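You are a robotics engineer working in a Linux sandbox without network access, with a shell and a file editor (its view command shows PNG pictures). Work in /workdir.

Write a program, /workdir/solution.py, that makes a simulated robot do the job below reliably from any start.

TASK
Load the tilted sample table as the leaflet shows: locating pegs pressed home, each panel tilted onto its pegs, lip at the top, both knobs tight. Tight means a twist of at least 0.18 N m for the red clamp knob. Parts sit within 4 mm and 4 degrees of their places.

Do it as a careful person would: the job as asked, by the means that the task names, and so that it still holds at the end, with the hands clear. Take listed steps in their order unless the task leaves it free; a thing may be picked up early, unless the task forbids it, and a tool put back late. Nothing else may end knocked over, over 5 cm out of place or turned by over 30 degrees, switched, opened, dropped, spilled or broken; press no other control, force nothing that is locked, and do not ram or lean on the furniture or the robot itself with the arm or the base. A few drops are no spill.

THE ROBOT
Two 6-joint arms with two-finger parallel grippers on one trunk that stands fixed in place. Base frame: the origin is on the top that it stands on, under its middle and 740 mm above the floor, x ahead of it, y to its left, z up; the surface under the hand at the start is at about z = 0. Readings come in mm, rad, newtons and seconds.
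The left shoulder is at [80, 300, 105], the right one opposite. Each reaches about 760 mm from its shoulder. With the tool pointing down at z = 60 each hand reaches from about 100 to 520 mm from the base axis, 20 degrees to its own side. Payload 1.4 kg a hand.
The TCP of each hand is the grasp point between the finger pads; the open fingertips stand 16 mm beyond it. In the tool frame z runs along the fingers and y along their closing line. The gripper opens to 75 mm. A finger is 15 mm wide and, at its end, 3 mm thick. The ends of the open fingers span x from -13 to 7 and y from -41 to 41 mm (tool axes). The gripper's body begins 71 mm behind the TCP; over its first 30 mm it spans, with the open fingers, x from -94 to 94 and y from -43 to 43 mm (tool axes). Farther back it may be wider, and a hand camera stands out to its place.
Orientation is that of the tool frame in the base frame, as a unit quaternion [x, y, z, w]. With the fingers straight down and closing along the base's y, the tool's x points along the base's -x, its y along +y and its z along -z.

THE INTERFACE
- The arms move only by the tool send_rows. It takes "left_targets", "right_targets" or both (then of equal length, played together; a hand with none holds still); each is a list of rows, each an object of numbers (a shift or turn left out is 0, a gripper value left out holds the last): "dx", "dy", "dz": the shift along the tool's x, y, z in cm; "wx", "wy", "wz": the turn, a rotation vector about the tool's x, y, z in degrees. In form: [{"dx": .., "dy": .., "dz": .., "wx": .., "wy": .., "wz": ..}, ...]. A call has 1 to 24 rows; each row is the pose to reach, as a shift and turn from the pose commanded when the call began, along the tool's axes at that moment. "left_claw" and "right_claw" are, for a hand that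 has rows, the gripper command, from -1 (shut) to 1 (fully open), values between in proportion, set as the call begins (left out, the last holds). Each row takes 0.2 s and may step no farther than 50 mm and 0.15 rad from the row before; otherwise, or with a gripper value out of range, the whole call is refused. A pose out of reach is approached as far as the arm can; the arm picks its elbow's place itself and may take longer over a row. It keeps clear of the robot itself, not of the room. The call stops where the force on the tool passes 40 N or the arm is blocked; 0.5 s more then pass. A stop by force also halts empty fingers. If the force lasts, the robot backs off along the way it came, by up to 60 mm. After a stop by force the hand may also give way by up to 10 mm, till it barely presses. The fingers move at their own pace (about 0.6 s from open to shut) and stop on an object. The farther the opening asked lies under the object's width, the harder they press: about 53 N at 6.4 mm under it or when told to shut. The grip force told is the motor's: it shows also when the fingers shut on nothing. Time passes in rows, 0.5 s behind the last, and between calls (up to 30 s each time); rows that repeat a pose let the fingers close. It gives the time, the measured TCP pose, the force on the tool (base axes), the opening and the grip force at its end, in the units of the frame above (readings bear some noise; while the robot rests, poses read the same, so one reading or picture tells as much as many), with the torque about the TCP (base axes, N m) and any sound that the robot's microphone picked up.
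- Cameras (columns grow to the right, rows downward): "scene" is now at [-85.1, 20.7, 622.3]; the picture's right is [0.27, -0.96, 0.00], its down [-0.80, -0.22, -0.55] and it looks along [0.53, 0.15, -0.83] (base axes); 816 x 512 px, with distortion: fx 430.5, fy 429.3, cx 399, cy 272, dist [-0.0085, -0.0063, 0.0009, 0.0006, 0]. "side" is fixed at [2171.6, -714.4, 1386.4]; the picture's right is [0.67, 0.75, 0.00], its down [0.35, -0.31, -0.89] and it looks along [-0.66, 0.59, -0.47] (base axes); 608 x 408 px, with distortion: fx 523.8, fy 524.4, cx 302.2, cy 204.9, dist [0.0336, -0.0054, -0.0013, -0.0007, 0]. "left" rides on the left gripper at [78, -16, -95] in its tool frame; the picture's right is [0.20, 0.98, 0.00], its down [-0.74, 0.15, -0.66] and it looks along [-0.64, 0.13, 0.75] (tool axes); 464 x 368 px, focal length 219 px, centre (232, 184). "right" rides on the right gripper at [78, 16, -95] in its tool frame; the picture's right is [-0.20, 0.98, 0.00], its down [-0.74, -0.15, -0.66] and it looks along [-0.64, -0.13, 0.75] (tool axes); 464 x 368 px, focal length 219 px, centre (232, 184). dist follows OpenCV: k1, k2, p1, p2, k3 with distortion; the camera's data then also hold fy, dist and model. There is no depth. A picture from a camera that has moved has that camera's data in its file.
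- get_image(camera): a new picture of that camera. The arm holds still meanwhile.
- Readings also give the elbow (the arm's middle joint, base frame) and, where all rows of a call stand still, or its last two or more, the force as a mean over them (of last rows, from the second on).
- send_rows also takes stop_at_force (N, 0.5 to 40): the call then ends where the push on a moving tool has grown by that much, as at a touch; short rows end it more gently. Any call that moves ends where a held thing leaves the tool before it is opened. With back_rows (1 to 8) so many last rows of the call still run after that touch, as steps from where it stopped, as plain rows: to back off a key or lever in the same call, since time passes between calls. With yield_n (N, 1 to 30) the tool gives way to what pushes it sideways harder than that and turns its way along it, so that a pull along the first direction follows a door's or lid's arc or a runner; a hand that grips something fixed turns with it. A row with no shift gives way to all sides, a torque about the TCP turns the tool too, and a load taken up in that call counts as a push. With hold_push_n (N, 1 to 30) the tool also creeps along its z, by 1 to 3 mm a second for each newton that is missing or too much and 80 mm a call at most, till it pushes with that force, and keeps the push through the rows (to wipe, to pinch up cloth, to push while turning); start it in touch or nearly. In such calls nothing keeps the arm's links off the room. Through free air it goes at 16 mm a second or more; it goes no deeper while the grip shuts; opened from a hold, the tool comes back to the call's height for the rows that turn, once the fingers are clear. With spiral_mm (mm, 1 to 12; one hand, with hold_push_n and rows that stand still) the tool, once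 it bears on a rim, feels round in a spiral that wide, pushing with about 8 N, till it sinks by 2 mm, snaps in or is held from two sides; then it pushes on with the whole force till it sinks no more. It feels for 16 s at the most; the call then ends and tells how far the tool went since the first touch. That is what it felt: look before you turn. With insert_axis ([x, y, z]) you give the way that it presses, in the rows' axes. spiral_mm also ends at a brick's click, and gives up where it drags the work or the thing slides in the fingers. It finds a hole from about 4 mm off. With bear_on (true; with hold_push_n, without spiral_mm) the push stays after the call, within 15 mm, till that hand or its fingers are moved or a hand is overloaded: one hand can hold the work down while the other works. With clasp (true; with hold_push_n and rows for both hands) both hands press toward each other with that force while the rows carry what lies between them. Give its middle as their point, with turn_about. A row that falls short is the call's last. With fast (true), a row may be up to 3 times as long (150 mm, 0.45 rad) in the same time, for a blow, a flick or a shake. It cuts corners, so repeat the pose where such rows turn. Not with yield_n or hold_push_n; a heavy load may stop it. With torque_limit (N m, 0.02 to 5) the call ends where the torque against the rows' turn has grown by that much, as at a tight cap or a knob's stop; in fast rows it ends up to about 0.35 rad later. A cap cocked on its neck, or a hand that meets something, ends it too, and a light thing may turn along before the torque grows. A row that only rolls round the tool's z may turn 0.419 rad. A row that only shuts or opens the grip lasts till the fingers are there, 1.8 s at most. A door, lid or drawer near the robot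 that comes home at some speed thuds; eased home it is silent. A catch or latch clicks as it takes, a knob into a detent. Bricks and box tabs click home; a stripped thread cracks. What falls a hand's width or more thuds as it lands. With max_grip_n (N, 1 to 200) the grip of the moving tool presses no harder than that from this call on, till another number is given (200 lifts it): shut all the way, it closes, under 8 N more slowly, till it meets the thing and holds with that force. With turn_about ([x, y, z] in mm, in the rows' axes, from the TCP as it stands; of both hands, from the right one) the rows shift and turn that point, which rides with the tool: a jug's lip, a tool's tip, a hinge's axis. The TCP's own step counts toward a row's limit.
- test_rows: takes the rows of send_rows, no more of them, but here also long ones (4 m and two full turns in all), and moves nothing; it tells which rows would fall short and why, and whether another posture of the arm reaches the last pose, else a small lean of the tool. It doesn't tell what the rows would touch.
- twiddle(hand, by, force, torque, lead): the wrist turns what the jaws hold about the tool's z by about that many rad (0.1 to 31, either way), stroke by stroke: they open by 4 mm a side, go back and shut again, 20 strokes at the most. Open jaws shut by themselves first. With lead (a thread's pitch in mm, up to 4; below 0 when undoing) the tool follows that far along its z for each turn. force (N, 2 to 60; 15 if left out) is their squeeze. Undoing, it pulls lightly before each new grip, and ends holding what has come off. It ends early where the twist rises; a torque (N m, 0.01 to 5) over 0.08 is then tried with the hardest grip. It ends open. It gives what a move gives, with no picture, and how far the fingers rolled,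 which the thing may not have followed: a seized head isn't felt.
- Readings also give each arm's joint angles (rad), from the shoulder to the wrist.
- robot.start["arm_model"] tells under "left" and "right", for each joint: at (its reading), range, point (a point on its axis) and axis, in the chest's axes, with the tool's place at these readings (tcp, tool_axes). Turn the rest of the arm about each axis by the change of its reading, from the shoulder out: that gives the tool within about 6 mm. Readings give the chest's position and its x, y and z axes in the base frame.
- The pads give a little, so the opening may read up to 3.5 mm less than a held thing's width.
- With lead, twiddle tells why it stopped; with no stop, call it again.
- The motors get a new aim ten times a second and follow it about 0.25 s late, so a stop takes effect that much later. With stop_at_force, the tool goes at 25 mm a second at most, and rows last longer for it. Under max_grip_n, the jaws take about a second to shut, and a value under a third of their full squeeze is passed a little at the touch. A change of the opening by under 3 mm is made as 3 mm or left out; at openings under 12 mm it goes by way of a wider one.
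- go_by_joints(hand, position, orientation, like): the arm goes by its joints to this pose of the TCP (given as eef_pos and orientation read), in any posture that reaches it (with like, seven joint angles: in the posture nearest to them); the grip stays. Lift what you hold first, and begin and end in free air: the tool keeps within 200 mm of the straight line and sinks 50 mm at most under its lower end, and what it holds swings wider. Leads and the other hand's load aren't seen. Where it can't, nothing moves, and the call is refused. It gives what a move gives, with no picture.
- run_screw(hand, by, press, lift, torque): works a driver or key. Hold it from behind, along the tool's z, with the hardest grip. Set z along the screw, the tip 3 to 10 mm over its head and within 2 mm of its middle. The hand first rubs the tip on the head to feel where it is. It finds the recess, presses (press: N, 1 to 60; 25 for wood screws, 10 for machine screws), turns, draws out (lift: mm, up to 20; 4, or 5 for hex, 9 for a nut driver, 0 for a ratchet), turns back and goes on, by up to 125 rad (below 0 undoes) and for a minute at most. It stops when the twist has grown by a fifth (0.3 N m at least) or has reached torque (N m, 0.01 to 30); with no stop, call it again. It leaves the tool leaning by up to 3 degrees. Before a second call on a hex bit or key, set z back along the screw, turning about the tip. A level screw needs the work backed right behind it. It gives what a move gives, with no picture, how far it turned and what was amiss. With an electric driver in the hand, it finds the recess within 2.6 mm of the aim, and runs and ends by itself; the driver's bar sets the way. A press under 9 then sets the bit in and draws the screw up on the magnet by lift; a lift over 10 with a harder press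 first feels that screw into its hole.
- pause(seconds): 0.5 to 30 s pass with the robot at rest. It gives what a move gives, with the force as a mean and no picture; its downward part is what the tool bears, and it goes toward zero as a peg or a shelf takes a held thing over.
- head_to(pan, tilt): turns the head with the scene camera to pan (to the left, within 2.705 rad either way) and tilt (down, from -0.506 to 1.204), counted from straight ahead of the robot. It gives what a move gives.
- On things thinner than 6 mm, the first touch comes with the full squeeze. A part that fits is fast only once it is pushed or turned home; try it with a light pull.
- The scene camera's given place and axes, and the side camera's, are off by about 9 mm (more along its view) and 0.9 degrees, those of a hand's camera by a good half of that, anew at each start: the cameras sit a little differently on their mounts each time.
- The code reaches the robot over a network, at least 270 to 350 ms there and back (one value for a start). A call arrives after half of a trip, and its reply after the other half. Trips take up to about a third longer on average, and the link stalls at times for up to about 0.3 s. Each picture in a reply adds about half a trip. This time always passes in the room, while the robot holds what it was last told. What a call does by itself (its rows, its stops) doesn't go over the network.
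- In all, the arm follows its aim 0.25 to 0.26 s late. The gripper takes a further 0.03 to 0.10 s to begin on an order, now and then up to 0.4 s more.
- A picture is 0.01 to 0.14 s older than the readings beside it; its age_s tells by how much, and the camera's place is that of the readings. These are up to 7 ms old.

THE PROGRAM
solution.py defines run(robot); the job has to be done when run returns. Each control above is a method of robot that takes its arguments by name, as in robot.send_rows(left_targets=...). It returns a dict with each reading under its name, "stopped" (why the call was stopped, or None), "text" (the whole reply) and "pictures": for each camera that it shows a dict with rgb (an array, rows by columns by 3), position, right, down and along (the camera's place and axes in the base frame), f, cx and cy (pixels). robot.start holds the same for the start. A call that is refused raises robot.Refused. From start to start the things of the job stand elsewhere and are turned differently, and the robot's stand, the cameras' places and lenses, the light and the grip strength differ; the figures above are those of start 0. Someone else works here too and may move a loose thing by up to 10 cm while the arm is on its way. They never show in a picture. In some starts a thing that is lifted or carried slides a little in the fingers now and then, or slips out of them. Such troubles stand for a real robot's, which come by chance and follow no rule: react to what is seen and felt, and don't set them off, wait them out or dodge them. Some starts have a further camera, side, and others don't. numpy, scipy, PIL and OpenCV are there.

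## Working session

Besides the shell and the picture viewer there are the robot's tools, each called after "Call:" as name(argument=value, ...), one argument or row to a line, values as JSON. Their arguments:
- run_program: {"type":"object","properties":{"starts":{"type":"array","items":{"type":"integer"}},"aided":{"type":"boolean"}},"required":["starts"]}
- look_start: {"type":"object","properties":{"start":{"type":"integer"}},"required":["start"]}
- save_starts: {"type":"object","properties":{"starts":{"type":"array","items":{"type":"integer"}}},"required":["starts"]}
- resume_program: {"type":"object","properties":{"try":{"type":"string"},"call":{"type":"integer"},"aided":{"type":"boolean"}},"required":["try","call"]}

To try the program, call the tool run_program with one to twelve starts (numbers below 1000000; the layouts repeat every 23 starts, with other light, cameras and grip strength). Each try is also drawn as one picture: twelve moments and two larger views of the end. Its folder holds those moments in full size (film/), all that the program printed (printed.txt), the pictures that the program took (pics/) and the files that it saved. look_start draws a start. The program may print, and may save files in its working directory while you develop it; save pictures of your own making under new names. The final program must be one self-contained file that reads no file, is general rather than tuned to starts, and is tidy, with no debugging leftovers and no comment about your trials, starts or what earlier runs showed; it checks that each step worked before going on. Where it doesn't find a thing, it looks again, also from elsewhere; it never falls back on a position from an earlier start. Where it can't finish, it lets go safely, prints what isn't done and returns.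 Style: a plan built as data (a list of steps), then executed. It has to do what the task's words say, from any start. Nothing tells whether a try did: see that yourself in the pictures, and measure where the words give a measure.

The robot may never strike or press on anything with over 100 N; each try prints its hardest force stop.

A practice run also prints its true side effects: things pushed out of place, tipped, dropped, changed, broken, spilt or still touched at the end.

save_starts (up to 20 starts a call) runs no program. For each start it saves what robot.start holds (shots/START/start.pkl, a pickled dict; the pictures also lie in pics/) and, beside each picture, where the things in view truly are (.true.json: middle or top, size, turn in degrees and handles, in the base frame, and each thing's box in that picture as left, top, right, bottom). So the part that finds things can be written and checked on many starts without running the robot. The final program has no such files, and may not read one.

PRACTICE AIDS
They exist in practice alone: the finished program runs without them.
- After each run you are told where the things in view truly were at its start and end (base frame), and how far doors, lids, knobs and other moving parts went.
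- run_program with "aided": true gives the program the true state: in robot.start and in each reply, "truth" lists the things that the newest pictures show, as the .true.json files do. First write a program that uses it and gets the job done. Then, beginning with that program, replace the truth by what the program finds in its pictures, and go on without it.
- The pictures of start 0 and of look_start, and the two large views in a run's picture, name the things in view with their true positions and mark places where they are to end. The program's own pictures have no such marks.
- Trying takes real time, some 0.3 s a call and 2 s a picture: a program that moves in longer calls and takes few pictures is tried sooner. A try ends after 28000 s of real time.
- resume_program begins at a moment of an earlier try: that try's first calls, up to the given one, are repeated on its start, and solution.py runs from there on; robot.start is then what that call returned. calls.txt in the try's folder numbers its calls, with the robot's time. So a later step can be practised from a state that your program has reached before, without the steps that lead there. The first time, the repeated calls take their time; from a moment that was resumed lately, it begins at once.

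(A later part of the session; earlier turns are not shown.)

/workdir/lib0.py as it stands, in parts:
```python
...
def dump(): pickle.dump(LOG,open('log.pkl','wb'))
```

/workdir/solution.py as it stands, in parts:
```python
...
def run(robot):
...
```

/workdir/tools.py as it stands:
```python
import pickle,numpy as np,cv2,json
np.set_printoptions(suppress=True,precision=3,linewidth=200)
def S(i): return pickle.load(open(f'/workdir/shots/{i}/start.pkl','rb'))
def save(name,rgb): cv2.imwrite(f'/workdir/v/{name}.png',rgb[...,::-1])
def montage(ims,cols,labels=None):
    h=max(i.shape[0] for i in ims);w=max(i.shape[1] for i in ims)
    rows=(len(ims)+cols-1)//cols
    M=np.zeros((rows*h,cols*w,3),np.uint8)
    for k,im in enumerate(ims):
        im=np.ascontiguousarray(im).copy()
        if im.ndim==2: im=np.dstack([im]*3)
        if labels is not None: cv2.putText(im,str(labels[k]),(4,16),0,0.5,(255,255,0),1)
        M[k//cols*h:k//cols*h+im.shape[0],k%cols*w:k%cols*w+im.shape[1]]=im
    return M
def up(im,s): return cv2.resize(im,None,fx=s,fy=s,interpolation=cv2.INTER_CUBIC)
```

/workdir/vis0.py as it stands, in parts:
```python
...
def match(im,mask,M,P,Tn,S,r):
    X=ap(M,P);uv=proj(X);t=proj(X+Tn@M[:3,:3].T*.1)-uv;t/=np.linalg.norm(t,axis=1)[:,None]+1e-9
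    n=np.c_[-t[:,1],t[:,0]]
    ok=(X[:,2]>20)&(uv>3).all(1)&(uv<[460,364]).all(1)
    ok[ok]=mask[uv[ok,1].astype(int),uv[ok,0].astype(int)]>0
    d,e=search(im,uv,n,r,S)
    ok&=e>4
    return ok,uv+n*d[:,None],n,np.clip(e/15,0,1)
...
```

View /workdir/start0/pics/000_scene.png

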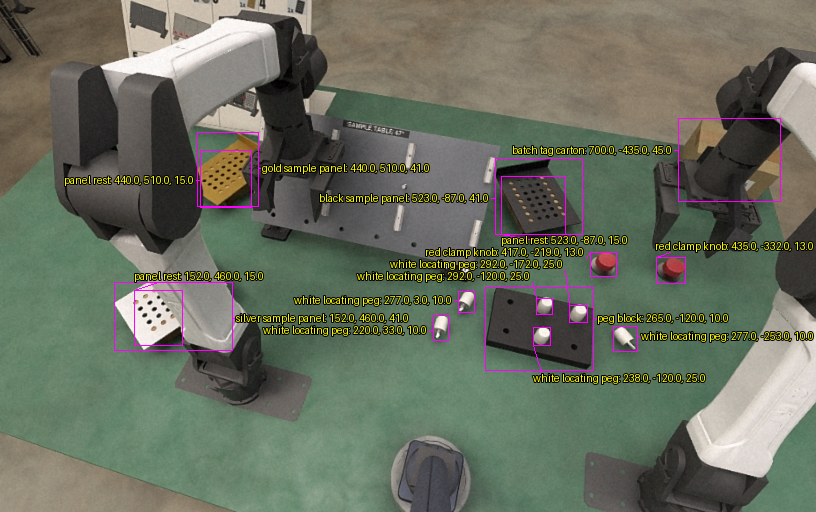

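```bash
cd /workdir && ls runs runs/* v | head -120; head -c 3500 truth_all.txt; cat runs/005*/calls.txt | head -20
```

```text
runs:
002_start1
004_start9
005_start12
006_start12
007_start12
008_start12
009_start3

runs/002_start1:
pics

runs/004_start9:
calls.txt
film
film.png
log.pkl
pics
printed.txt
solution.py

runs/005_start12:
calls.txt
film
film.png
log.pkl
pics
printed.txt
solution.py

runs/006_start12:
calls.txt
film
film.png
log.pkl
pics
printed.txt
solution.py

runs/007_start12:
calls.txt
film
film.png
log.pkl
pics
printed.txt
solution.py

runs/008_start12:
calls.txt
film
film.png
log.pkl
pics
printed.txt
solution.py

runs/009_start3:
calls.txt
film
film.png
log.pkl
pics
printed.txt
solution.py

v:
m.png
m2.png
0
     batch tag carton [700.0, -435.0, 45.0] [140.0, 110.0, 90.0] -101.0 0
     black sample panel [523.0, -87.0, 41.0] [110.0, 150.0, 22.0] -61.0 0
     gold sample panel [440.0, 510.0, 41.0] [110.0, 150.0, 22.0] -112.0 0
     peg block [265.0, -120.0, 10.0] [156.0, 100.0, 20.0] -90.0 0
     red clamp knob [417.0, -219.0, 13.0] [40.0, 40.0, 26.0] -47.0 0
     red clamp knob [435.0, -332.0, 13.0] [40.0, 40.0, 26.0] -76.0 0
     silver sample panel [152.0, 460.0, 41.0] [110.0, 150.0, 22.0] -122.0 0
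     white locating peg [220.0, 33.0, 10.0] [20.0, 20.0, 38.0] -3.0 90
     white locating peg [238.0, -120.0, 25.0] [20.0, 20.0, 38.0] -90.0 0
     white locating peg [277.0, -253.0, 10.0] [20.0, 20.0, 38.0] 42.0 90
     white locating peg [277.0, 3.0, 10.0] [20.0, 20.0, 38.0] -16.0 90
     white locating peg [292.0, -172.0, 25.0] [20.0, 20.0, 38.0] -90.0 0
     white locating peg [292.0, -120.0, 25.0] [20.0, 20.0, 38.0] -90.0 0
1
     batch tag carton [750.0, -485.0, 45.0] [140.0, 110.0, 90.0] -101.0 0
     black sample panel [541.0, -136.0, 41.0] [110.0, 150.0, 22.0] -57.0 0
     gold sample panel [469.0, 472.0, 41.0] [110.0, 150.0, 22.0] -113.0 0
     peg block [327.0, -152.0, 10.0] [156.0, 100.0, 20.0] -98.0 0
     red clamp knob [405.0, -318.0, 13.0] [40.0, 40.0, 26.0] -68.0 0
     red clamp knob [538.0, -287.0, 13.0] [40.0, 40.0, 26.0] 30.0 0
     silver sample panel [268.0, 372.0, 41.0] [110.0, 150.0, 22.0] -64.0 0
     white locating peg [172.0, -238.0, 10.0] [20.0, 20.0, 38.0] 126.0 90
     white locating peg [241.0, -29.0, 10.0] [20.0, 20.0, 38.0] 76.0 90
     white locating peg [296.0, 51.0, 10.0] [20.0, 20.0, 38.0] 31.0 90
     white locating peg [300.0, -148.0, 25.0] [20.0, 20.0, 38.0] -98.0 0
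     white locating peg [346.0, -207.0, 25.0] [20.0, 20.0, 38.0] -98.0 0
     white locating peg [353.0, -156.0, 25.0] [20.0, 20.0, 38.0] -98.0 0
2
     batch tag carton [750.0, -485.0, 45.0] [140.0, 110.0, 90.0] -101.0 0
     black sample panel [609.0, -66.0, 41.0] [110.0, 150.0, 22.0] -91.0 0
     gold sample panel [486.0, 462.0, 41.0] [110.0, 150.0, 22.0] -99.0 0
     peg block [315.0, -170.0, 10.0] [156.0, 100.0, 20.0] -90.0 0
     red clamp knob [425.0, -274.0, 13.0] [40.0, 40.0, 26.0] 169.0 0
     red clamp knob [428.0, -207.0, 13.0] [40.0, 40.0, 26.0] 49.0 0
     silver sample panel [270.0, 357.0, 41.0] [110.0, 150.0, 22.0] -85.0 0
     white locating peg [114.0, -56.0, 10.0] [20.0, 20.0, 38.0] 158.0 90
     white locating peg [209.0, -175.0, 10.0] [20.0, 20.0, 38.0] 91.0 90
     white locating peg [294.0, 48.0, 10.0] [20.0, 20.0, 38.0] -20.0 90
     white locating peg [312.0, -46.0, 10.0] [20.0, 20.0, 38.0] -161.0 90
     white locating peg [342.0, -222.0, 25.0] [20.0, 20.0, 38.0] -90.0 0
     white locating peg [439.0, -116.0, 10.0] [20.0, 20.0, 38.0] 97.0 90
3
     batch tag carton [700.0, -535.0, 45.0] [140.0, 110.0, 90.0] -101.0 0
     black sample panel [527.0, -164.0, 41.0] [110.0, 150.0, 22.0] -90.0 0
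     gold sample panel [388.0, 459.0, 41.0] [110.0, 150.0, 22.0] -76.0 0
     peg block [265.0, -220.0, 10.0] [156.0, 100.0, 20.0] -90.0 0
     red clamp knob [413.0, -219.0, 13.0] [40.0, 40.0, 26.0] -103.0 0
     red clamp knob [457.0, -348.0, 13.0] [40.0, 40.0, 26.0] -97.0 0
     silver sample panel [194.0, 399.0, 41.0] [110.0, 150.0, 22.0] -81.0 0
     white locating peg [138.0, -186.0, 10.0] [20.0, 20.0, 38.0] 138.0 90
     white locating peg [163.0, -80.0, 10.0] [20.0, 20.0, 38.0] 14.0 90
     white locating peg [217.0, -21 1.5 s send_rows
2 3.2 s send_rows
3 6.4 s send_rows
4 6.8 s get_image
5 9.0 s send_rows
6 9.4 s get_image
7 11.3 s send_rows
8 11.6 s get_image
9 13.6 s send_rows
10 13.9 s get_image
11 15.9 s send_rows
12 16.4 s get_image
13 18.0 s send_rows
14 18.3 s get_image
15 20.7 s send_rows
16 21.0 s get_image
17 23.0 s send_rows
18 23.4 s get_image
19 25.4 s send_rows
20 25.7 s get_image
```

```bash
cd /workdir && cat > g.py <<'E'
from tools import *
L=pickle.load(open('runs/005_start12/log.pkl','rb'))
ims=[];lab=[]
for k,(tag,r) in enumerate(L):
    for c,p in r['pictures'].items():
        ims.append(p['rgb']);lab.append(f'{k} {c} {tag}')
print(len(ims),lab)
save('m',montage(ims[:12],4,lab[:12]))
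save('m2',montage(ims[12:24],4,lab[12:24]))
E
python3 g.py; cat runs/005_start12/solution.py | tail -40
```

```text
43 ['0 left table', '1 left table', '2 left table', '3 left table', '4 left table', '5 left table', '6 left table', '7 left table', '8 left table', '9 left table', '10 left table', '11 left table', '12 left table', '13 left table', '14 left table', '15 left table', '16 left table', '17 left table', '18 right table', '19 right table', '20 right table', '21 right table', '22 right table', '23 right table', '24 right table', '25 right table', '26 right table', '27 right table', '28 right table', '29 right table', '30 right table', '31 right table', '32 left grip', '33 right own', '34 left grip', '35 right own', '36 left grip', '37 right own', '38 left grip', '39 right own', '40 left grip', '41 right own', '42 scene ']
            n+=1
        return s.play(P[1:]+[P[-1]]*hold,**kw)
    def say(s,tag=''):
        r=s.last;mp,mR=s.meas();p,R=s.goal
        print(tag,s.h[0],r['time'],'goal',p.round(0),'err',(mp-p).round(1),np.degrees(Rot.from_matrix(mR@R.T).as_rotvec()).round(1),'F',r[s.h+'_ft_force'],'w',r[s.h+'_gripper_width'],r['stopped'],[v for k,v in r.items() if 'reach' in k])
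    def look(s,cam=None,tag=''):
        r=s.robot.get_image(camera=cam or s.h)
        r['state']={k:v for k,v in s.last.items() if k not in('pictures',)}
        LOG.append((tag,r))
        return r
def dump(): pickle.dump(LOG,open('log.pkl','wb'))
N=np.array([-np.sin(D(47)),0,np.cos(D(47))]);U=np.array([np.cos(D(47)),0,np.sin(D(47))])
def views(h,ys,n,rng,x0=380):
    out=[]
    while len(out)<n:
        T=np.array([x0,rng.uniform(*ys),65])+U*rng.uniform(20,110)
        R=ori(rng.uniform(-45,45),rng.uniform(0,55),rng.uniform(-100,100) if rng.random()<.5 else rng.uniform(-30,30))
        d=R@[-np.sin(D(22)),0,np.cos(D(22))]
        c=T-d*rng.uniform(170,330);p=c-R@CAMP[h]
        pts=np.array([p+R@v for v in ([0,40,16],[0,-40,16],[-94,43,-71],[-94,-43,-71],[94,0,-95])])
        if ((pts-[x0,0,65])@N).min()<55 or pts[:,2].min()<100 or d@N>-0.7: continue
        q=ik(h,p,R,0.08)
        if q is None or c[0]<120: continue
        out.append((q,p,R))
    out.sort(key=lambda v:v[0][5])
    return out
def run(robot):
    L=Arm(robot,'left');R=Arm(robot,'right');rng=np.random.default_rng(1)
    L.go([300,300,200],ori(0,20));R.go([300,-300,200],ori(0,20))
    for q,p,O in views('left',(-60,200),18,rng):
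        L.go(p,O,hold=1);L.look(tag='table')
    L.go([300,300,250],ori(0,20))
    for q,p,O in views('right',(-100,120),14,rng):
        R.go(p,O,hold=1);R.look(tag='table')
    R.go([300,-300,250],ori(0,20))
    L.go([230,150,330],ori(-70,60,0))
    for roll,claw in ((0,1),(90,1),(-90,1),(90,-1),(45,-1)):
        R.go([270,-60,150],ori(90-35,10,roll),claw=claw,hold=3);L.last=R.last;L.look(tag='grip');R.look(tag='own')
    L.look('scene')
    dump()
```

View /workdir/v/m.png

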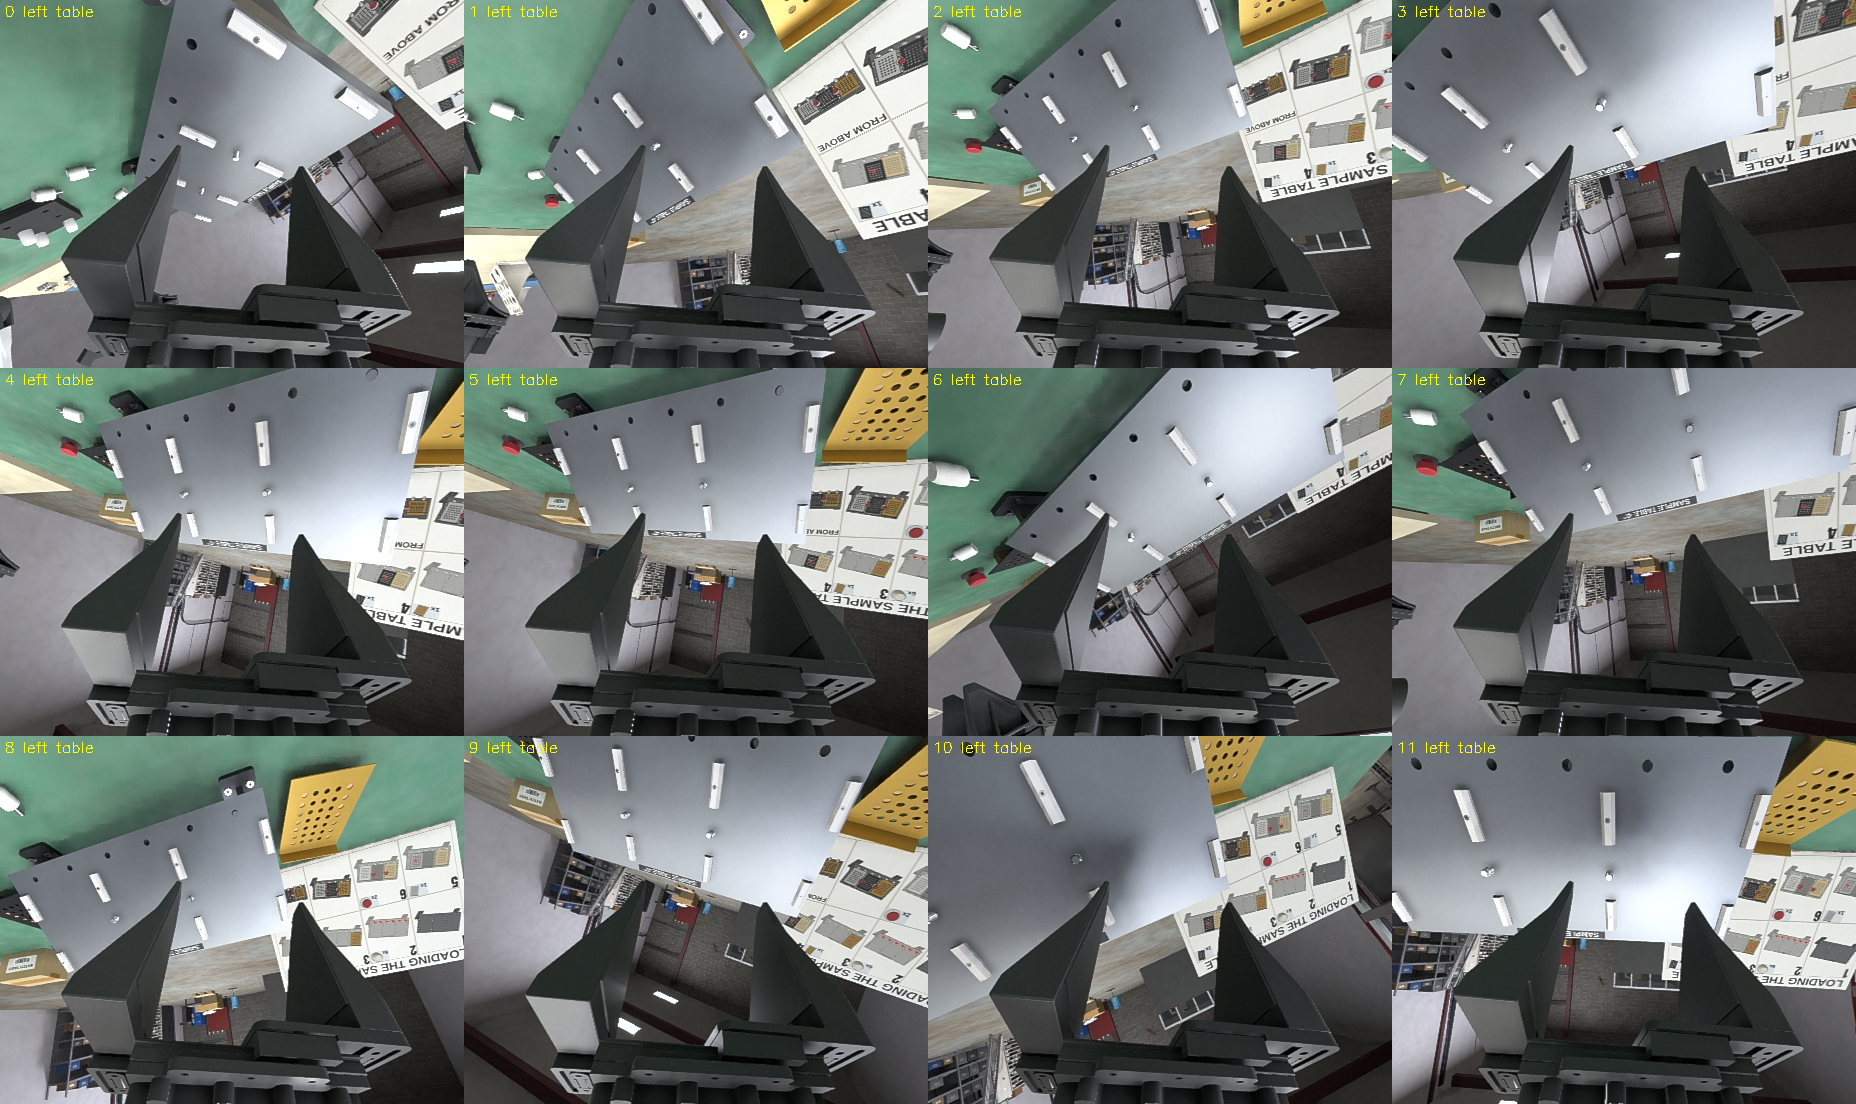

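```bash
cd /workdir && python3 - <<'E'
import re,ast
cur=None;L={}
for l in open('truth_all.txt'):
    if l.strip().isdigit(): cur=int(l);L[cur]=[];continue
    m=re.match(r'\s*(.*?) (\[.*?\]) (\[.*?\]) (\S+) (\S+)',l)
    if m: L[cur].append((m[1],ast.literal_eval(m[2]),float(m[4]),float(m[5])))
for k,v in L.items():
    s=f'{k:2d} '
    for n,c,y,t in v:
        if 'carton' in n or 'rest' in n or 'leaf' in n: continue
        nm={'black':'K','gold':'G','peg':'B','red':'r','silver':'S','white':'p'}.get(n.split()[0],n)
        if nm=='p' and t==0: s+='| '; continue
        s+=f'{nm}({c[0]:.0f},{c[1]:.0f}'+(f',{y:.0f}) ' if nm!='r' else ') ')
    print(s)
import pickle;pickle.dump(L,open('layouts.pkl','wb'))
E
```

```text
 0 K(523,-87,-61) G(440,510,-112) B(265,-120,-90) r(417,-219) r(435,-332) S(152,460,-122) p(220,33,-3) | p(277,-253,42) p(277,3,-16) | | 
 1 K(541,-136,-57) G(469,472,-113) B(327,-152,-98) r(405,-318) r(538,-287) S(268,372,-64) p(172,-238,126) p(241,-29,76) p(296,51,31) | | | 
 2 K(609,-66,-91) G(486,462,-99) B(315,-170,-90) r(425,-274) r(428,-207) S(270,357,-85) p(114,-56,158) p(209,-175,91) p(294,48,-20) p(312,-46,-161) | p(439,-116,97) 
 3 K(527,-164,-90) G(388,459,-76) B(265,-220,-90) r(413,-219) r(457,-348) S(194,399,-81) p(138,-186,138) p(163,-80,14) p(217,-26,98) | | p(314,-396,-49) 
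 4 K(549,-188,-80) G(490,429,-79) B(299,-161,-90) r(341,-320) r(524,-305) S(245,388,-82) p(171,-227,-54) p(199,18,-46) p(203,-142,56) p(305,50,-32) | p(405,-174,-93) 
 5 K(492,-116,-97) G(407,415,-81) B(315,-170,-90) r(275,-368) r(423,-381) S(206,397,-68) p(78,-69,-8) p(258,64,-144) p(266,-13,-125) | | p(406,-315,162) 
 6 K(506,-208,-59) G(447,410,-92) B(265,-220,-90) r(317,-409) r(562,-372) S(230,402,-71) p(109,-140,175) p(200,-51,174) p(258,-326,-21) | p(356,-206,-101) 
 7 K(560,-96,-74) G(414,425,-108) B(233,-71,-90) r(465,-337) r(547,-264) S(197,422,-113) | | | p(282,-205,-5) p(295,-135,-31) 
 8 K(597,-160,-108) G(460,451,-61) B(315,-220,-90) r(444,-341) r(540,-397) S(227,288,-74) p(136,-178,123) p(188,-28,-119) p(200,-215,90) p(372,-320,0) p(378,-272,-27) p(391,-164,-97) 
 9 K(497,-208,-91) G(457,330,-73) B(315,-270,-90) r(544,-307) r(574,-433) S(242,275,-82) p(137,-150,-109) p(234,-99,110) | | p(386,-215,-118) p(475,-346,83) 
10 K(584,-175,-119) G(479,417,-97) B(319,-177,-88) r(422,-306) r(448,-151) S(264,364,-60) p(120,-149,174) p(175,-114,76) p(228,-125,12) p(251,44,93) | | 
11 K(541,-150,-106) G(437,433,-74) B(265,-220,-90) r(303,-374) r(528,-396) S(233,424,-110) 
12 K(504,-269,-90) G(471,330,-99) B(221,-200,-79) r(435,-377) r(703,-395) S(255,355,-128) | | p(254,-101,62) | p(305,-61,173) p(369,-246,48) 
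13 K(534,-113,-78) G(475,451,-78) B(306,-177,-86) r(331,-325) r(513,-226) S(256,361,-66) p(173,-86,89) p(250,2,128) p(273,-64,-43) | | 
14 K(484,-189,-76) G(392,453,-102) B(160,-124,-68) r(540,-303) r(612,-287) S(222,279,-56) | | | p(285,-244,61) p(294,-114,-20) p(337,-205,81) 
15 K(563,-142,-118) G(434,446,-89) B(315,-170,-90) r(446,-385) r(554,-354) S(252,416,-93) p(107,-50,-33) p(179,-87,-105) p(271,24,-7) | | p(440,-186,-78) 
16 K(624,-140,-69) G(430,427,-93) B(186,-96,-126) r(354,-387) r(529,-306) S(224,361,-90) | | | | p(298,-257,53) p(456,-205,153) 
17 K(512,-184,-89) G(465,461,-56) B(315,-170,-90) r(484,-279) r(592,-382) S(255,342,-70) p(164,-44,98) p(211,-149,-36) p(218,-49,-84) | p(395,-216,-37) 
18 K(570,-204,-68) G(427,452,-87) B(237,-226,-124) r(349,-421) r(536,-416) S(223,443,-98) | | | | p(376,-279,155) 
19 K(599,-115,-126) G(443,384,-82) B(303,-222,-91) r(334,-367) r(508,-317) S(271,353,-90) p(129,-168,-70) p(175,-234,-39) | | p(332,20,-83) p(409,-202,-101) 
20 K(597,-131,-114) G(468,389,-58) B(180,-94,-118) r(351,-312) r(402,-403) S(240,305,-125) | | p(321,-38,-103) p(420,-238,56) p(442,-160,118) 
21 K(535,-138,-67) G(504,420,-99) B(326,-154,-90) r(370,-284) r(511,-264) S(273,368,-89) p(100,-32,113) p(203,-230,-178) p(222,-172,38) | p(323,-7,165) | 
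22 K(459,-296,-71) G(469,342,-111) B(248,-340,-89) r(358,-498) r(427,-456) S(244,258,-89) p(154,-394,18) p(181,-125,5) | | | 
```

```bash
cd /workdir && df -h . | tail -1; ls runs/005_start12/pics | head -12; cat runs/005_start12/pics/$(ls runs/005_start12/pics | grep json | sed -n 6p); python3 - <<'E'
from tools import *
L=pickle.load(open('runs/005_start12/log.pkl','rb'))
r=L[0][1];print({k:v for k,v in r.items() if k not in('pictures',)})
p=r['pictures']['left'];print({k:v for k,v in p.items() if k!='rgb'})
import glob
for f in sorted(glob.glob('runs/005_start12/pics/*left.png'))[:3]:
    print(f,np.abs(cv2.imread(f)[...,::-1].astype(int)-p['rgb']).max())
s=S(0);print(s.keys());print(s['arm_model']['left'])
E
```

```text
/dev/vda        252G  1.8G   80G   3% /
000_left.json
000_left.png
000_right.json
000_right.png
000_scene.json
000_scene.png
000_side.json
000_side.png
005_left.json
005_left.png
007_left.json
007_left.png
{"position": [315.5, 291.4, 285.6], "right": [0.709, 0.6957, 0.115], "down": [0.2214, -0.3744, 0.9004], "along": [0.6696, -0.6129, -0.4195], "f": 219.1, "cx": 232.0, "cy": 184.0, "age_s": 0.085}{'stopped': None, 'text': 'taken', 'taken': '', 'truth': [{'name': 'silver sample panel', 'centre': [255.0, 355.0, 41.0], 'size': [110.0, 150.0, 22.0], 'yaw': -128.0, 'tilt': 0, 'foot_top_z': [30.0, 52.0]}, {'name': 'gold sample panel', 'centre': [471.0, 330.0, 41.0], 'size': [110.0, 150.0, 22.0], 'yaw': -99.0, 'tilt': 0, 'foot_top_z': [30.0, 52.0]}, {'name': 'black sample panel', 'centre': [504.0, -269.0, 41.0], 'size': [110.0, 150.0, 22.0], 'yaw': -90.0, 'tilt': 0, 'foot_top_z': [30.0, 52.0]}, {'name': 'white locating peg', 'centre': [305.0, -61.0, 10.0], 'size': [20.0, 20.0, 38.0], 'yaw': 173.0, 'tilt': 90, 'foot_top_z': [0.0, 20.0]}, {'name': 'white locating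 peg', 'centre': [254.0, -101.0, 10.0], 'size': [20.0, 20.0, 38.0], 'yaw': 62.0, 'tilt': 90, 'foot_top_z': [-4.0, 24.0]}, {'name': 'white locating peg', 'centre': [195.0, -205.0, 25.0], 'size': [20.0, 20.0, 38.0], 'yaw': -79.0, 'tilt': 0, 'foot_top_z': [6.0, 44.0]}, {'name': 'white locating peg', 'centre': [369.0, -246.0, 10.0], 'size': [20.0, 20.0, 38.0], 'yaw': 48.0, 'tilt': 90, 'foot_top_z': [0.0, 20.0]}, {'name': 'white locating peg', 'centre': [204.0, -256.0, 25.0], 'size': [20.0, 20.0, 38.0], 'yaw': -79.0, 'tilt': 0, 'foot_top_z': [6.0, 44.0]}, {'name': 'white locating peg', 'centre': [257.0, -246.0, 25.0], 'size': [20.0, 20.0, 38.0], 'yaw': -79.0, 'tilt': 0, 'foot_top_z': [6.0, 44.0]}, {'name': 'red clamp knob', 'centre': [435.0, -377.0, 13.0], 'size': [40.0, 40.0, 26.0], 'yaw': -170.0, 'tilt': 0, 'foot_top_z': [0.0, 26.0]}, {'name': 'red clamp knob', 'centre': [703.0, -395.0, 13.0], 'size': [40.0, 40.0, 26.0], 'yaw': -41.0, 'tilt': 0, 'foot_top_z': [0.0, 26.0]}, {'name': 'peg block', 'centre': [221.0, -200.0, 10.0], 'size': [156.0, 100.0, 20.0], 'yaw': -79.0, 'tilt': 0, 'foot_top_z': [0.0, 20.0]}, {'name': 'panel rest', 'centre': [255.0, 355.0, 15.0], 'size': [90.0, 110.0, 30.0], 'yaw': -128.0, 'tilt': 0, 'foot_top_z': [0.0, 30.0]}, {'name': 'panel rest', 'centre': [471.0, 330.0, 15.0], 'size': [90.0, 110.0, 30.0], 'yaw': -99.0, 'tilt': 0, 'foot_top_z': [0.0, 30.0]}, {'name': 'panel rest', 'centre': [504.0, -269.0, 15.0], 'size': [90.0, 110.0, 30.0], 'yaw': -90.0, 'tilt': 0, 'foot_top_z': [0.0, 30.0]}, {'name': 'leaflet', 'centre': [723.0, 422.0, 133.0], 'size': [420.0, 193.0, 265.0], 'yaw': -89.0, 'tilt': 0, 'foot_top_z': [0.0, 265.0]}], 'state': {'stopped': None, 'text': "time: 6.4\nleft_eef_pos: [347.5, 214.2, 169.7]\nleft_orientation: [0.586, 0.689, 0.081, 0.418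]\nleft_ft_force: [2.8, 0.9, 3.1]\nleft_moment: [0.02, 0.06, 0.08]\nleft_gripper_width: 75.2\nleft_finger_force: 0.1\nleft_joint angles: [0.339, -0.574, 0.0, 2.314, 0.531, 1.436, -1.009]\nleft_elbow: [-56.1, 341.0, 327.1]\nright_eef_pos: [300.7, -298.1, 201.9]\nright_orientation: [0.001, 0.985, 0.002, 0.171]\nright_ft_force: [2.4, -0.7, 3.3]\nright_moment: [0.04, 0.08, 0.02]\nright_gripper_width: 75.2\nright_finger_force: 0.1\nright_joint angles: [0.005, -0.222, 0.0, 1.709, 1.311, 1.567, 0.007]\nright_elbow: [22.0, -299.9, 363.1]\nleft joints allow a turn about the tool's z of: [1.047, -3.316]\nchest position: [0.0, -0.1, 104.9]\nchest axes: [[1.0, 0.0, 0.0], [0.0, 1.0, 0.0], [0.0, 0.0, 1.0]]\nhead pan, tilt: [0.19, 0.977]", 'time': 6.4, 'left_eef_pos': [347.5, 214.2, 169.7], 'left_orientation': [0.586, 0.689, 0.081, 0.418], 'left_ft_force': [2.8, 0.9, 3.1], 'left_moment': [0.02, 0.06, 0.08], 'left_gripper_width': 75.2, 'left_finger_force': 0.1, 'left_joint angles': [0.339, -0.574, 0.0, 2.314, 0.531, 1.436, -1.009], 'left_elbow': [-56.1, 341.0, 327.1], 'right_eef_pos': [300.7, -298.1, 201.9], 'right_orientation': [0.001, 0.985, 0.002, 0.171], 'right_ft_force': [2.4, -0.7, 3.3], 'right_moment': [0.04, 0.08, 0.02], 'right_gripper_width': 75.2, 'right_finger_force': 0.1, 'right_joint angles': [0.005, -0.222, 0.0, 1.709, 1.311, 1.567, 0.007], 'right_elbow': [22.0, -299.9, 363.1], "left joints allow a turn about the tool's z of": [1.047, -3.316], 'chest position': [0.0, -0.1, 104.9], 'chest axes': [[1.0, 0.0, 0.0], [0.0, 1.0, 0.0], [0.0, 0.0, 1.0]], 'head pan, tilt': [0.19, 0.977], 'truth': [{'name': 'silver sample panel', 'centre': [255.0, 355.0, 41.0], 'size': [110.0, 150.0, 22.0], 'yaw': -128.0, 'tilt': 0, 'foot_top_z': [30.0, 52.0]}, {'name': 'gold sample panel', 'centre':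 [471.0, 330.0, 41.0], 'size': [110.0, 150.0, 22.0], 'yaw': -99.0, 'tilt': 0, 'foot_top_z': [30.0, 52.0]}, {'name': 'black sample panel', 'centre': [504.0, -269.0, 41.0], 'size': [110.0, 150.0, 22.0], 'yaw': -90.0, 'tilt': 0, 'foot_top_z': [30.0, 52.0]}, {'name': 'white locating peg', 'centre': [305.0, -61.0, 10.0], 'size': [20.0, 20.0, 38.0], 'yaw': 173.0, 'tilt': 90, 'foot_top_z': [0.0, 20.0]}, {'name': 'white locating peg', 'centre': [254.0, -101.0, 10.0], 'size': [20.0, 20.0, 38.0], 'yaw': 62.0, 'tilt': 90, 'foot_top_z': [-4.0, 24.0]}, {'name': 'white locating peg', 'centre': [195.0, -205.0, 25.0], 'size': [20.0, 20.0, 38.0], 'yaw': -79.0, 'tilt': 0, 'foot_top_z': [6.0, 44.0]}, {'name': 'white locating peg', 'centre': [369.0, -246.0, 10.0], 'size': [20.0, 20.0, 38.0], 'yaw': 48.0, 'tilt': 90, 'foot_top_z': [0.0, 20.0]}, {'name': 'white locating peg', 'centre': [204.0, -256.0, 25.0], 'size': [20.0, 20.0, 38.0], 'yaw': -79.0, 'tilt': 0, 'foot_top_z': [6.0, 44.0]}, {'name': 'white locating peg', 'centre': [257.0, -246.0, 25.0], 'size': [20.0, 20.0, 38.0], 'yaw': -79.0, 'tilt': 0, 'foot_top_z': [6.0, 44.0]}, {'name': 'red clamp knob', 'centre': [435.0, -377.0, 13.0], 'size': [40.0, 40.0, 26.0], 'yaw': -170.0, 'tilt': 0, 'foot_top_z': [0.0, 26.0]}, {'name': 'red clamp knob', 'centre': [703.0, -395.0, 13.0], 'size': [40.0, 40.0, 26.0], 'yaw': -41.0, 'tilt': 0, 'foot_top_z': [0.0, 26.0]}, {'name': 'peg block', 'centre': [221.0, -200.0, 10.0], 'size': [156.0, 100.0, 20.0], 'yaw': -79.0, 'tilt': 0, 'foot_top_z': [0.0, 20.0]}, {'name': 'panel rest', 'centre': [255.0, 355.0, 15.0], 'size': [90.0, 110.0, 30.0], 'yaw': -128.0, 'tilt': 0, 'foot_top_z': [0.0, 30.0]}, {'name': 'panel rest', 'centre': [471.0, 330.0, 15.0], 'size': [90.0, 110.0, 30.0], 'yaw': -99.0, 'tilt': 0, 'foot_top_z':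 [0.0, 30.0]}, {'name': 'panel rest', 'centre': [504.0, -269.0, 15.0], 'size': [90.0, 110.0, 30.0], 'yaw': -90.0, 'tilt': 0, 'foot_top_z': [0.0, 30.0]}, {'name': 'leaflet', 'centre': [723.0, 422.0, 133.0], 'size': [420.0, 193.0, 265.0], 'yaw': -89.0, 'tilt': 0, 'foot_top_z': [0.0, 265.0]}]}}
{'position': array([274. , 313.1, 183.2]), 'right': array([0.734, 0.469, 0.491]), 'down': array([-0.354, -0.352,  0.866]), 'along': array([ 0.579, -0.81 , -0.092]), 'f': 219.1, 'cx': 232.0, 'cy': 184.0, 'age_s': 0.099}
runs/005_start12/pics/000_left.png 255
runs/005_start12/pics/005_left.png 0
runs/005_start12/pics/007_left.png 240
dict_keys(['stopped', 'text', 'time', 'left_eef_pos', 'left_orientation', 'left_ft_force', 'left_moment', 'left_gripper_width', 'left_finger_force', 'left_joint angles', 'left_elbow', 'right_eef_pos', 'right_orientation', 'right_ft_force', 'right_moment', 'right_gripper_width', 'right_finger_force', 'right_joint angles', 'right_elbow', 'chest position', 'chest axes', 'head pan, tilt', 'pictures', 'arm_model'])
{'at': [0.0089, 0.07679, 0.0, 1.74498, 1.3343, 1.56539, 0.01257], 'range': [[-2.58309, 3.01942], [-1.53589, 2.05949], [0.0, 0.0], [0.03491, 3.05433], [-1.53589, 1.53589], [0.03491, 3.10669], [-2.05949, 2.05949]], 'point': [[60.0, 300.0, -40.9], [80.0, 299.8, 0.0], [80.0, 299.8, 0.0], [100.3, 299.6, 263.3], [352.5, 297.3, 260.5], [390.9, 297.0, 186.0], [350.9, 297.2, 151.2]], 'axis': [[0.0, 0.0, -1.0], [0.009, 1.0, 0.0], [0.0, 0.0, 0.0], [0.009, 1.0, 0.0], [0.009, 1.0, 0.0], [0.9999, -0.009, -0.0144], [0.0145, 0.0053, 0.9999]], 'slides': [False, False, False, False, False, False, False], 'tcp': [305.0, 296.3, 20.9], 'tool_axes': [[-0.9999, -0.0036, 0.0145], [-0.0037, 1.0, -0.0053], [-0.0145, -0.0053, -0.9999]]}
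```

```bash
mkdir -p /workdir/src && cd /workdir/src && cat > a_geometry.py <<'E'
"""Load the tilted sample table: six locating pegs, three panels, two clamp knobs.

Lengths are in mm and angles in rad. A pose is a 4 x 4 matrix in the base frame.
The job is the list PLAN at the end of the file; run() works through it.
"""
import itertools
from dataclasses import dataclass

import cv2
import numpy as np
from numpy.linalg import inv, norm
from scipy.optimize import least_squares
from scipy.sparse.csgraph import dijkstra
from scipy.spatial.transform import Rotation

X, Y, Z = 0, 1, 2
DEG = np.pi / 180


class Setback(Exception):
    """A step did not work out; it may be tried again."""


# ---------------------------------------------------------------- geometry

def shift(x=0.0, y=0.0, z=0.0):
    x, y, z = np.broadcast_arrays(x, y, z)
    pose = np.tile(np.eye(4), x.shape + (1, 1))
    pose[..., :3, 3] = np.stack([x, y, z], -1)
    return pose


def turn(axis, angle):
    pose = np.tile(np.eye(4), np.shape(angle) + (1, 1))
    i, j = (axis + 1) % 3, (axis + 2) % 3
    pose[..., i, i] = pose[..., j, j] = np.cos(angle)
    pose[..., j, i] = np.sin(angle)
    pose[..., i, j] = -np.sin(angle)
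    return pose


def frame(rotation, position):
    pose = shift(*position)
    pose[:3, :3] = rotation
    return pose


def from_vector(vector):
    """The pose of a shift and a rotation vector."""
    return frame(cv2.Rodrigues(np.array(vector[3:], float))[0], vector[:3])


def to_vector(pose):
    return np.r_[pose[:3, 3], Rotation.from_matrix(pose[:3, :3]).as_rotvec()]


def carry(pose, points):
    """Points, given in the frame of a pose, in the frame outside it."""
    points = np.asarray(points, float)
    if points.ndim == 1:
        return pose[..., :3, :3] @ points + pose[..., :3, 3]
    return points @ np.swapaxes(pose[..., :3, :3], -1, -2) + pose[..., None, :3, 3]


def place(pose):
    return pose[..., :3, 3]


def unit(vector):
    return vector / (norm(vector, axis=-1, keepdims=True) + 1e-12)


def between(start, end, share):
    """The pose that lies a share of the straight way from start to end."""
    return start @ from_vector(to_vector(inv(start) @ end) * share)


def pointing(yaw, pitch, roll=0.0):
    """A tool whose fingers lean from straight down by pitch, toward the bearing yaw."""
    return turn(Z, yaw) @ turn(Y, np.pi - pitch) @ turn(Z, roll)


def grid(*ranges):
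    """All combinations of the values, as one flat array for each range."""
    return [values.ravel() for values in np.meshgrid(*ranges, indexing='ij')]


def circle(radius, z=0.0, count=24):
    angle = np.arange(count) * 2 * np.pi / count
    return np.c_[radius * np.cos(angle), radius * np.sin(angle), np.full(count, float(z))]


def corners(low, high):
    return np.array(list(itertools.product(*zip(low, high))), float)


def box(pose, low, high):
    """An obstacle: the way into its own frame and its half sizes."""
    low, high = np.array(low, float), np.array(high, float)
    return inv(pose @ shift(*(low + high) / 2)), (high - low) / 2


def box_distance(obstacle, points):
    inward, half = obstacle
    beyond = np.abs(points @ inward[:3, :3].T + inward[:3, 3]) - half
    return norm(np.maximum(beyond, 0), axis=-1) + np.minimum(beyond.max(-1), 0)


def balls(start, end, radius, count):
    return np.c_[np.linspace(start, end, count), np.full(count, radius)]


E
cat > b_robot.py <<'E'
# ---------------------------------------------------------------- the arms

SIDE = {'left': -1, 'right': 1}
LOWEST = np.array([-2.583, -1.535, 0.035, -1.535, 0.035, -2.059])
HIGHEST = np.array([3.019, 2.059, 3.054, 1.535, 3.106, 2.059])
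SHOULDER = np.array([20.0, 0, 105])
UPPER_ARM = 264.0
FOREARM = np.array([-60.0, 0, 245])
WRIST = 74.0
TOOL = np.array([44.0, 0, 166.3])
FINGERTIP = 16.0
FULL_OPENING = 75.0
STICTION = np.array([4, 4.5, 9.5, 9, 6, 6]) / 1000    # how far each joint trails its command
JOINT_COST = np.array([1.0, 1.0, 0.8, 0.5, 0.4, 0.3])
ROW_SHIFT, ROW_TURN, ROWS = 36.0, 0.115, 24
ROW_KEYS = ('dx', 'dy', 'dz', 'wx', 'wy', 'wz')
ROOM = 20.0    # clearance on the way from one place to another


def foot(hand):
    return np.array([60.0, -300.0 * SIDE[hand], 0])


def links(hand, joints):
    """The frames of upper arm, forearm, wrist and tool."""
    side, q = SIDE[hand], np.moveaxis(joints, -1, 0)
    upper = shift(*foot(hand)) @ turn(Z, side * q[0]) @ shift(*SHOULDER) @ turn(Y, q[1])
    fore = upper @ shift(z=UPPER_ARM) @ turn(Y, q[2])
    wrist = fore @ shift(*FOREARM) @ turn(Y, q[3])
    tool = (wrist @ shift(z=WRIST) @ turn(X, side * (q[4] - np.pi / 2))
            @ turn(Z, side * q[5]) @ shift(*TOOL))
    return upper, fore, wrist, tool


def tool_pose(hand, joints):
    return links(hand, joints)[3]


def solve_joints(hand, pose):
    """The joint angles for a tool pose, elbow up; NaN where it lies too far."""
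    side = SIDE[hand]
    x, y, z = np.moveaxis(carry(pose, -TOOL) - foot(hand), -1, 0)
    bearing = np.arctan2(y, x)
    local = turn(Z, -bearing) @ pose
    pitch = np.arctan2(local[..., 0, 2], local[..., 2, 2]) % (2 * np.pi)
    out = np.hypot(x, y) - SHOULDER[X] - WRIST * np.sin(pitch)
    up = z - SHOULDER[Z] - WRIST * np.cos(pitch)
    fore = norm(FOREARM)
    cosine = (out ** 2 + up ** 2 - UPPER_ARM ** 2 - fore ** 2) / (2 * UPPER_ARM * fore)
    bend = np.arccos(np.where(np.abs(cosine) <= 1, cosine, np.nan))
    lift = np.arctan2(out, up) - np.arctan2(fore * np.sin(bend), UPPER_ARM + fore * np.cos(bend))
    elbow = bend + np.arctan2(-FOREARM[X], FOREARM[Z])
    return np.stack([side * bearing, lift, elbow, pitch - lift - elbow,
                     np.pi / 2 - side * np.arcsin(np.clip(local[..., 1, 2], -1, 1)),
                     side * np.arctan2(local[..., 1, 0], local[..., 1, 1])], -1)


def leeway(joints):
    """How far the joints are from their limits, a stretched elbow and a folded wrist."""
    low = np.maximum(LOWEST, [-2.2, -1.2, 0.55, -9, 0.35, -9])
    high = np.minimum(HIGHEST, [2.2, 9, 2.85, 9, 2.8, 9])
    return np.nan_to_num(np.minimum(joints - low, high - joints).min(-1), nan=-1.0)


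def weight_torque(hand, joints):
    """Roughly what the arm's own weight asks of each joint, in N m."""
    upper, fore, wrist, tool = links(hand, joints)
    masses = [(1.5, carry(upper, [0, 0, UPPER_ARM / 2])), (1.0, carry(fore, FOREARM / 2)),
              (0.9, carry(wrist, [-25, 0, WRIST])), (0.8, carry(tool, [-40, 0, -85]))]
    hinges = [(place(link), link[..., :3, Y]) for link in (upper, fore, wrist)]
    hinges.append((carry(wrist, [0, 0, WRIST]), SIDE[hand] * wrist[..., :3, X]))
    torque = np.zeros(np.shape(joints))
    for k, (point, axis) in enumerate(hinges):
        for mass, centre in masses[k:]:
            lever = centre - point
            torque[..., k + 1] += mass * 9.81e-3 * (lever[..., X] * axis[..., Y] - lever[..., Y] * axis[..., X])
    return torque


def gripper_balls(hand, opening):
    """Balls (x, y, z, radius) that fill fingers, body and camera, in the tool frame."""
    parts = []
    for side in (-1, 1):
        for back, count in ((1.5, 3), (8, 3), (16, 4), (26, 4), (38, 5), (52, 5)):
            radius = 1.5 + 0.17 * back
            y, z = side * (opening / 2 + radius), FINGERTIP - back
            parts.append(balls([6 - radius, y, z], [-6 - back + 1.4 * radius, y, z], radius, count))
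        parts.append(balls([-74, side * 24, -80], [-13, side * 24, -80], 21, 3))
        parts.append(balls([-86, side * 38, -57], [-2, side * 38, -57], 9, 5))
    parts.append(balls([-44, 0, -120], [-44, 0, -165], 35, 2))
    parts.append(balls([20, 8 * SIDE[hand], -112], [55, 12 * SIDE[hand], -110], 13, 2))
    parts.append([[86, 16 * SIDE[hand], -105, 22]])
    return np.vstack(parts)


LINK_BALLS = (balls([0, 0, 0], [0, 0, UPPER_ARM], 52, 5),
              balls([-60, 0, 0], [-60, 0, 220], 42, 5),
              np.array([[0, 0, 0, 42], [-55, 0, WRIST, 44], [0, 0, WRIST, 40]], float))


class Arm:
    """One arm: where it truly is, what it would touch, and how to move it."""

    def __init__(self, cell, hand):
        self.cell, self.hand = cell, hand
        self.slack = np.zeros(6)       # command less reading, within the stiction
        self.errors = np.zeros((3, 6))    # of each joint: offset, give under load, play
        self.told_mount = inv(self.read_pose()) @ camera_pose(cell.reading['pictures'][hand])
        self.mount = self.told_mount
        self.load = np.zeros((0, 4))    # balls that fill what the hand holds

    def read(self, name):
        return self.cell.reading[f'{self.hand}_{name}']

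    def read_pose(self):
        return frame(Rotation.from_quat(self.read('orientation')).as_matrix(), self.read('eef_pos'))

    def read_joints(self):
        return np.delete(self.read('joint angles'), 2)

    def width(self):
        return float(self.read('gripper_width'))

    def misreading(self, joints, slack):
        offset, give, play = self.errors
        return offset + give * weight_torque(self.hand, joints) + play * slack / STICTION

    def joints(self):
        return self.read_joints() + self.misreading(self.read_joints(), self.slack)

    def pose(self):
        return tool_pose(self.hand, self.joints())

    def solve(self, pose):
        return solve_joints(self.hand, pose)

    def shape(self, joints, opening=None, load=None):
        """The centres and radii of the balls that fill the arm, from the shoulder out."""
        opening = self.width() if opening is None else opening
        hand = np.vstack([gripper_balls(self.hand, opening), self.load if load is None else load])
        groups = LINK_BALLS + (hand,)
        centres = [carry(link, group[:, :3]) for link, group in zip(links(self.hand, joints), groups)]
        return np.concatenate(centres, -2), np.concatenate([group[:, 3] for group in groups])

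    def clearance(self, joints, opening=None, load=None, ignore=(), floor=0.0):
        """For each posture, the gap to the nearest obstacle, up to 60 mm."""
        centres, radii = self.shape(np.atleast_2d(joints), opening, load)
        upper, outer = len(LINK_BALLS[0]), sum(map(len, LINK_BALLS[:2]))
        gap = np.minimum((centres[..., Z] - radii).min(-1) - floor, 60)
        low, high = centres.min((0, 1)) - 115, centres.max((0, 1)) + 115
        for name, obstacle in self.cell.obstacles():
            if name not in ignore and name != self.hand:
                near = box_distance(obstacle, centres.mean(0)) < 115 + norm(np.ptp(centres, axis=0), axis=-1)
                if near.any():
                    gap = np.minimum(gap, (box_distance(obstacle, centres[:, near]) - radii[near]).min(-1))
        own = np.concatenate([centres[:, :upper], np.tile(foot(self.hand) + [0, 0, 45], (len(centres), 1, 1))], 1)
        apart = norm(centres[:, outer:, None] - own[:, None], axis=-1) - radii[outer:, None] - 55
        gap = np.minimum(gap, apart.min((1, 2)))
        other = self.cell.other(self)
        if other.hand not in ignore:
            theirs, sizes = other.shape(other.joints())
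            near = np.all((theirs > low) & (theirs < high), -1)
            if near.any():
                squares = ((centres ** 2).sum(-1)[..., None] + (theirs[near] ** 2).sum(-1)
                           - 2 * centres @ theirs[near].T)
                gap = np.minimum(gap, (np.sqrt(np.abs(squares)) - radii[:, None] - sizes[near]).min((1, 2)))
        return gap

    def route(self, goal, opening=None):
        """Postures that lead clear of everything from here to the goal."""
        ends = np.array([self.joints(), goal])
        end_gaps = self.clearance(ends, opening)

        def is_free(a, b):
            way = np.linspace(a, b, 3 + int(norm((b - a) * JOINT_COST) / 0.025))
            near_ends = end_gaps - 1.5 + 40 * norm((way[:, None] - ends) * JOINT_COST, axis=-1)
            return np.all(self.clearance(way, opening) >= np.minimum(near_ends.min(1), ROOM))

        if is_free(*ends):
            return [goal]
        raised = self.solve(np.array([move for pose in tool_pose(self.hand, ends) for far in (30, 70, 120)
                                      for move in (shift(z=far) @ pose, pose @ shift(z=-far))]))
        for spread in (0.15, 0.3, 0.6):
            share = self.cell.chance.uniform(size=(70, 1))
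            drawn = (ends[0] + share * (ends[1] - ends[0]) + spread * np.array([0, -1, 0, 0, 0, 0])
                     + spread * self.cell.chance.normal(size=(70, 6)))
            nodes = np.vstack([raised, drawn])
            nodes = nodes[leeway(nodes) > 0.03]
            nodes = np.vstack([ends, nodes[self.clearance(nodes, opening) > min(ROOM, end_gaps.min() + 10)]])
            length = norm((nodes[:, None] - nodes) * JOINT_COST, axis=-1) + 0.1
            checked = set()
            for _ in range(150):
                before = dijkstra(length, indices=0, return_predecessors=True)[1]
                if before[1] < 0:
                    break
                chain = [1]
                while chain[0] != 0:
                    chain.insert(0, before[chain[0]])
                for edge in zip(chain, chain[1:]):
                    if edge not in checked and not is_free(*nodes[list(edge)]):
                        length[edge] = length[edge[::-1]] = 0
                        break
                    checked.add(edge)
                else:
                    return list(nodes[chain[1:]])
        raise Setback(f'no free way for the {self.hand} arm')

    def send(self, aims, opening=None, **options):
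        """One call whose rows are the given joint commands."""
        start = self.read_joints() + self.slack
        rows = []
        for pose in inv(tool_pose(self.hand, start)) @ tool_pose(self.hand, np.array(aims)):
            step = to_vector(pose)
            rows.append(dict(zip(ROW_KEYS, np.r_[step[:3] / 10, step[3:] / DEG].tolist())))
        if opening is not None:
            options[f'{self.hand}_claw'] = float(np.clip(2 * opening / FULL_OPENING - 1, -1, 1))
        before = self.read_joints()
        reply = self.cell.call('send_rows', **{f'{self.hand}_targets': rows}, **options)
        moved = self.read_joints() - before
        trailing = np.clip(aims[-1] - self.read_joints(), -STICTION, STICTION)
        self.slack = np.zeros(6) if reply['stopped'] else trailing
        self.last_moved = moved
        return reply

    def follow(self, postures, opening=None, pace=1.0, **options):
        """Move through true postures, easing in and out and leading each joint by its stiction."""
        way = np.array([self.joints()] + list(postures))
        way = np.vstack([way[:1]] + [np.linspace(a, b, 13)[1:] for a, b in zip(way, way[1:])])
        poses = tool_pose(self.hand, way)
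        turns = Rotation.from_matrix((inv(poses[:-1]) @ poses[1:])[:, :3, :3]).magnitude()
        effort = np.maximum(norm(np.diff(place(poses), axis=0), axis=-1) / ROW_SHIFT, turns / ROW_TURN)
        effort = np.maximum(effort, np.abs(np.diff(way, axis=0)).max(-1) / 0.2)
        along = np.r_[0, np.cumsum(effort / pace + 1e-9)]
        last, slack, aims = way[0], self.slack.copy(), []
        calls = int(along[-1] / (ROWS - 3)) + 1
        count = int(np.ceil(along[-1] / calls)) + (2 if along[-1] > 1 else 0)
        speed = np.minimum(np.minimum(np.arange(1, count + 1), np.arange(count, 0, -1)) / 3, 1)
        speed = np.maximum(speed, 1 / 3)
        for call in range(calls):
            aims = []
            for at in (call + np.cumsum(speed) / speed.sum()) * along[-1] / calls:
                posture = np.array([np.interp(at, along, column) for column in way.T])
                slack = np.clip(slack + 12 * (posture - last), -STICTION, STICTION)
                aims.append(posture - self.misreading(posture, slack) + slack)
                last = posture
            reply = self.send(aims, opening, **options)
            if reply['stopped']:
                return reply
        return reply

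    def must(self, reply):
        if reply['stopped']:
            raise Setback(f"the {self.hand} arm was stopped: {reply['stopped']}")

    def go(self, goal, opening=None):
        """Move by a free route to a pose or posture."""
        goal = self.solve(goal) if np.ndim(goal) == 2 else goal
        if leeway(goal) < 0:
            raise Setback(f'out of reach for the {self.hand} arm')
        self.must(self.follow(self.route(goal, max(self.width(), opening or 0)), opening))

    def line(self, goal, opening=None, pace=0.5, **options):
        """Move the tool straight to a pose."""
        start = self.pose()
        step = to_vector(inv(start) @ goal)
        count = 1 + int(norm(step[:3]) / 10 + norm(step[3:]) / 0.1)
        postures = self.solve(np.array([between(start, goal, k / count) for k in range(1, count + 1)]))
        if leeway(postures[-1]) < -0.03 or np.isnan(postures).any():
            raise Setback(f'out of reach for the {self.hand} arm')
        return self.follow(postures, opening, pace, **options)

    def miss(self, goal):
        step = to_vector(inv(goal) @ self.pose())
        return norm(step[:3]) + 30 * norm(step[3:])

    def settle(self, goal, within=1.2, tries=4):
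        """Correct what the soft joints leave of the way to a pose in free air."""
        for _ in range(tries):
            if self.miss(goal) < within:
                break
            wanted = self.solve(goal) - self.joints()
            needed = np.abs(wanted) > 0.0008 / JOINT_COST
            slack = np.where(needed, np.sign(wanted) * STICTION, self.slack)
            play = self.errors[2] * (slack - self.slack) / STICTION
            self.must(self.send([self.read_joints() + needed * (wanted - play) + slack]))

    def grip(self, opening, force=200):
        """Open or shut the fingers on the spot; gives their width."""
        aim = self.read_joints() + self.slack
        self.send([aim] * 3, opening, max_grip_n=force)
        return self.width()


E
```

```text
(no output)
```

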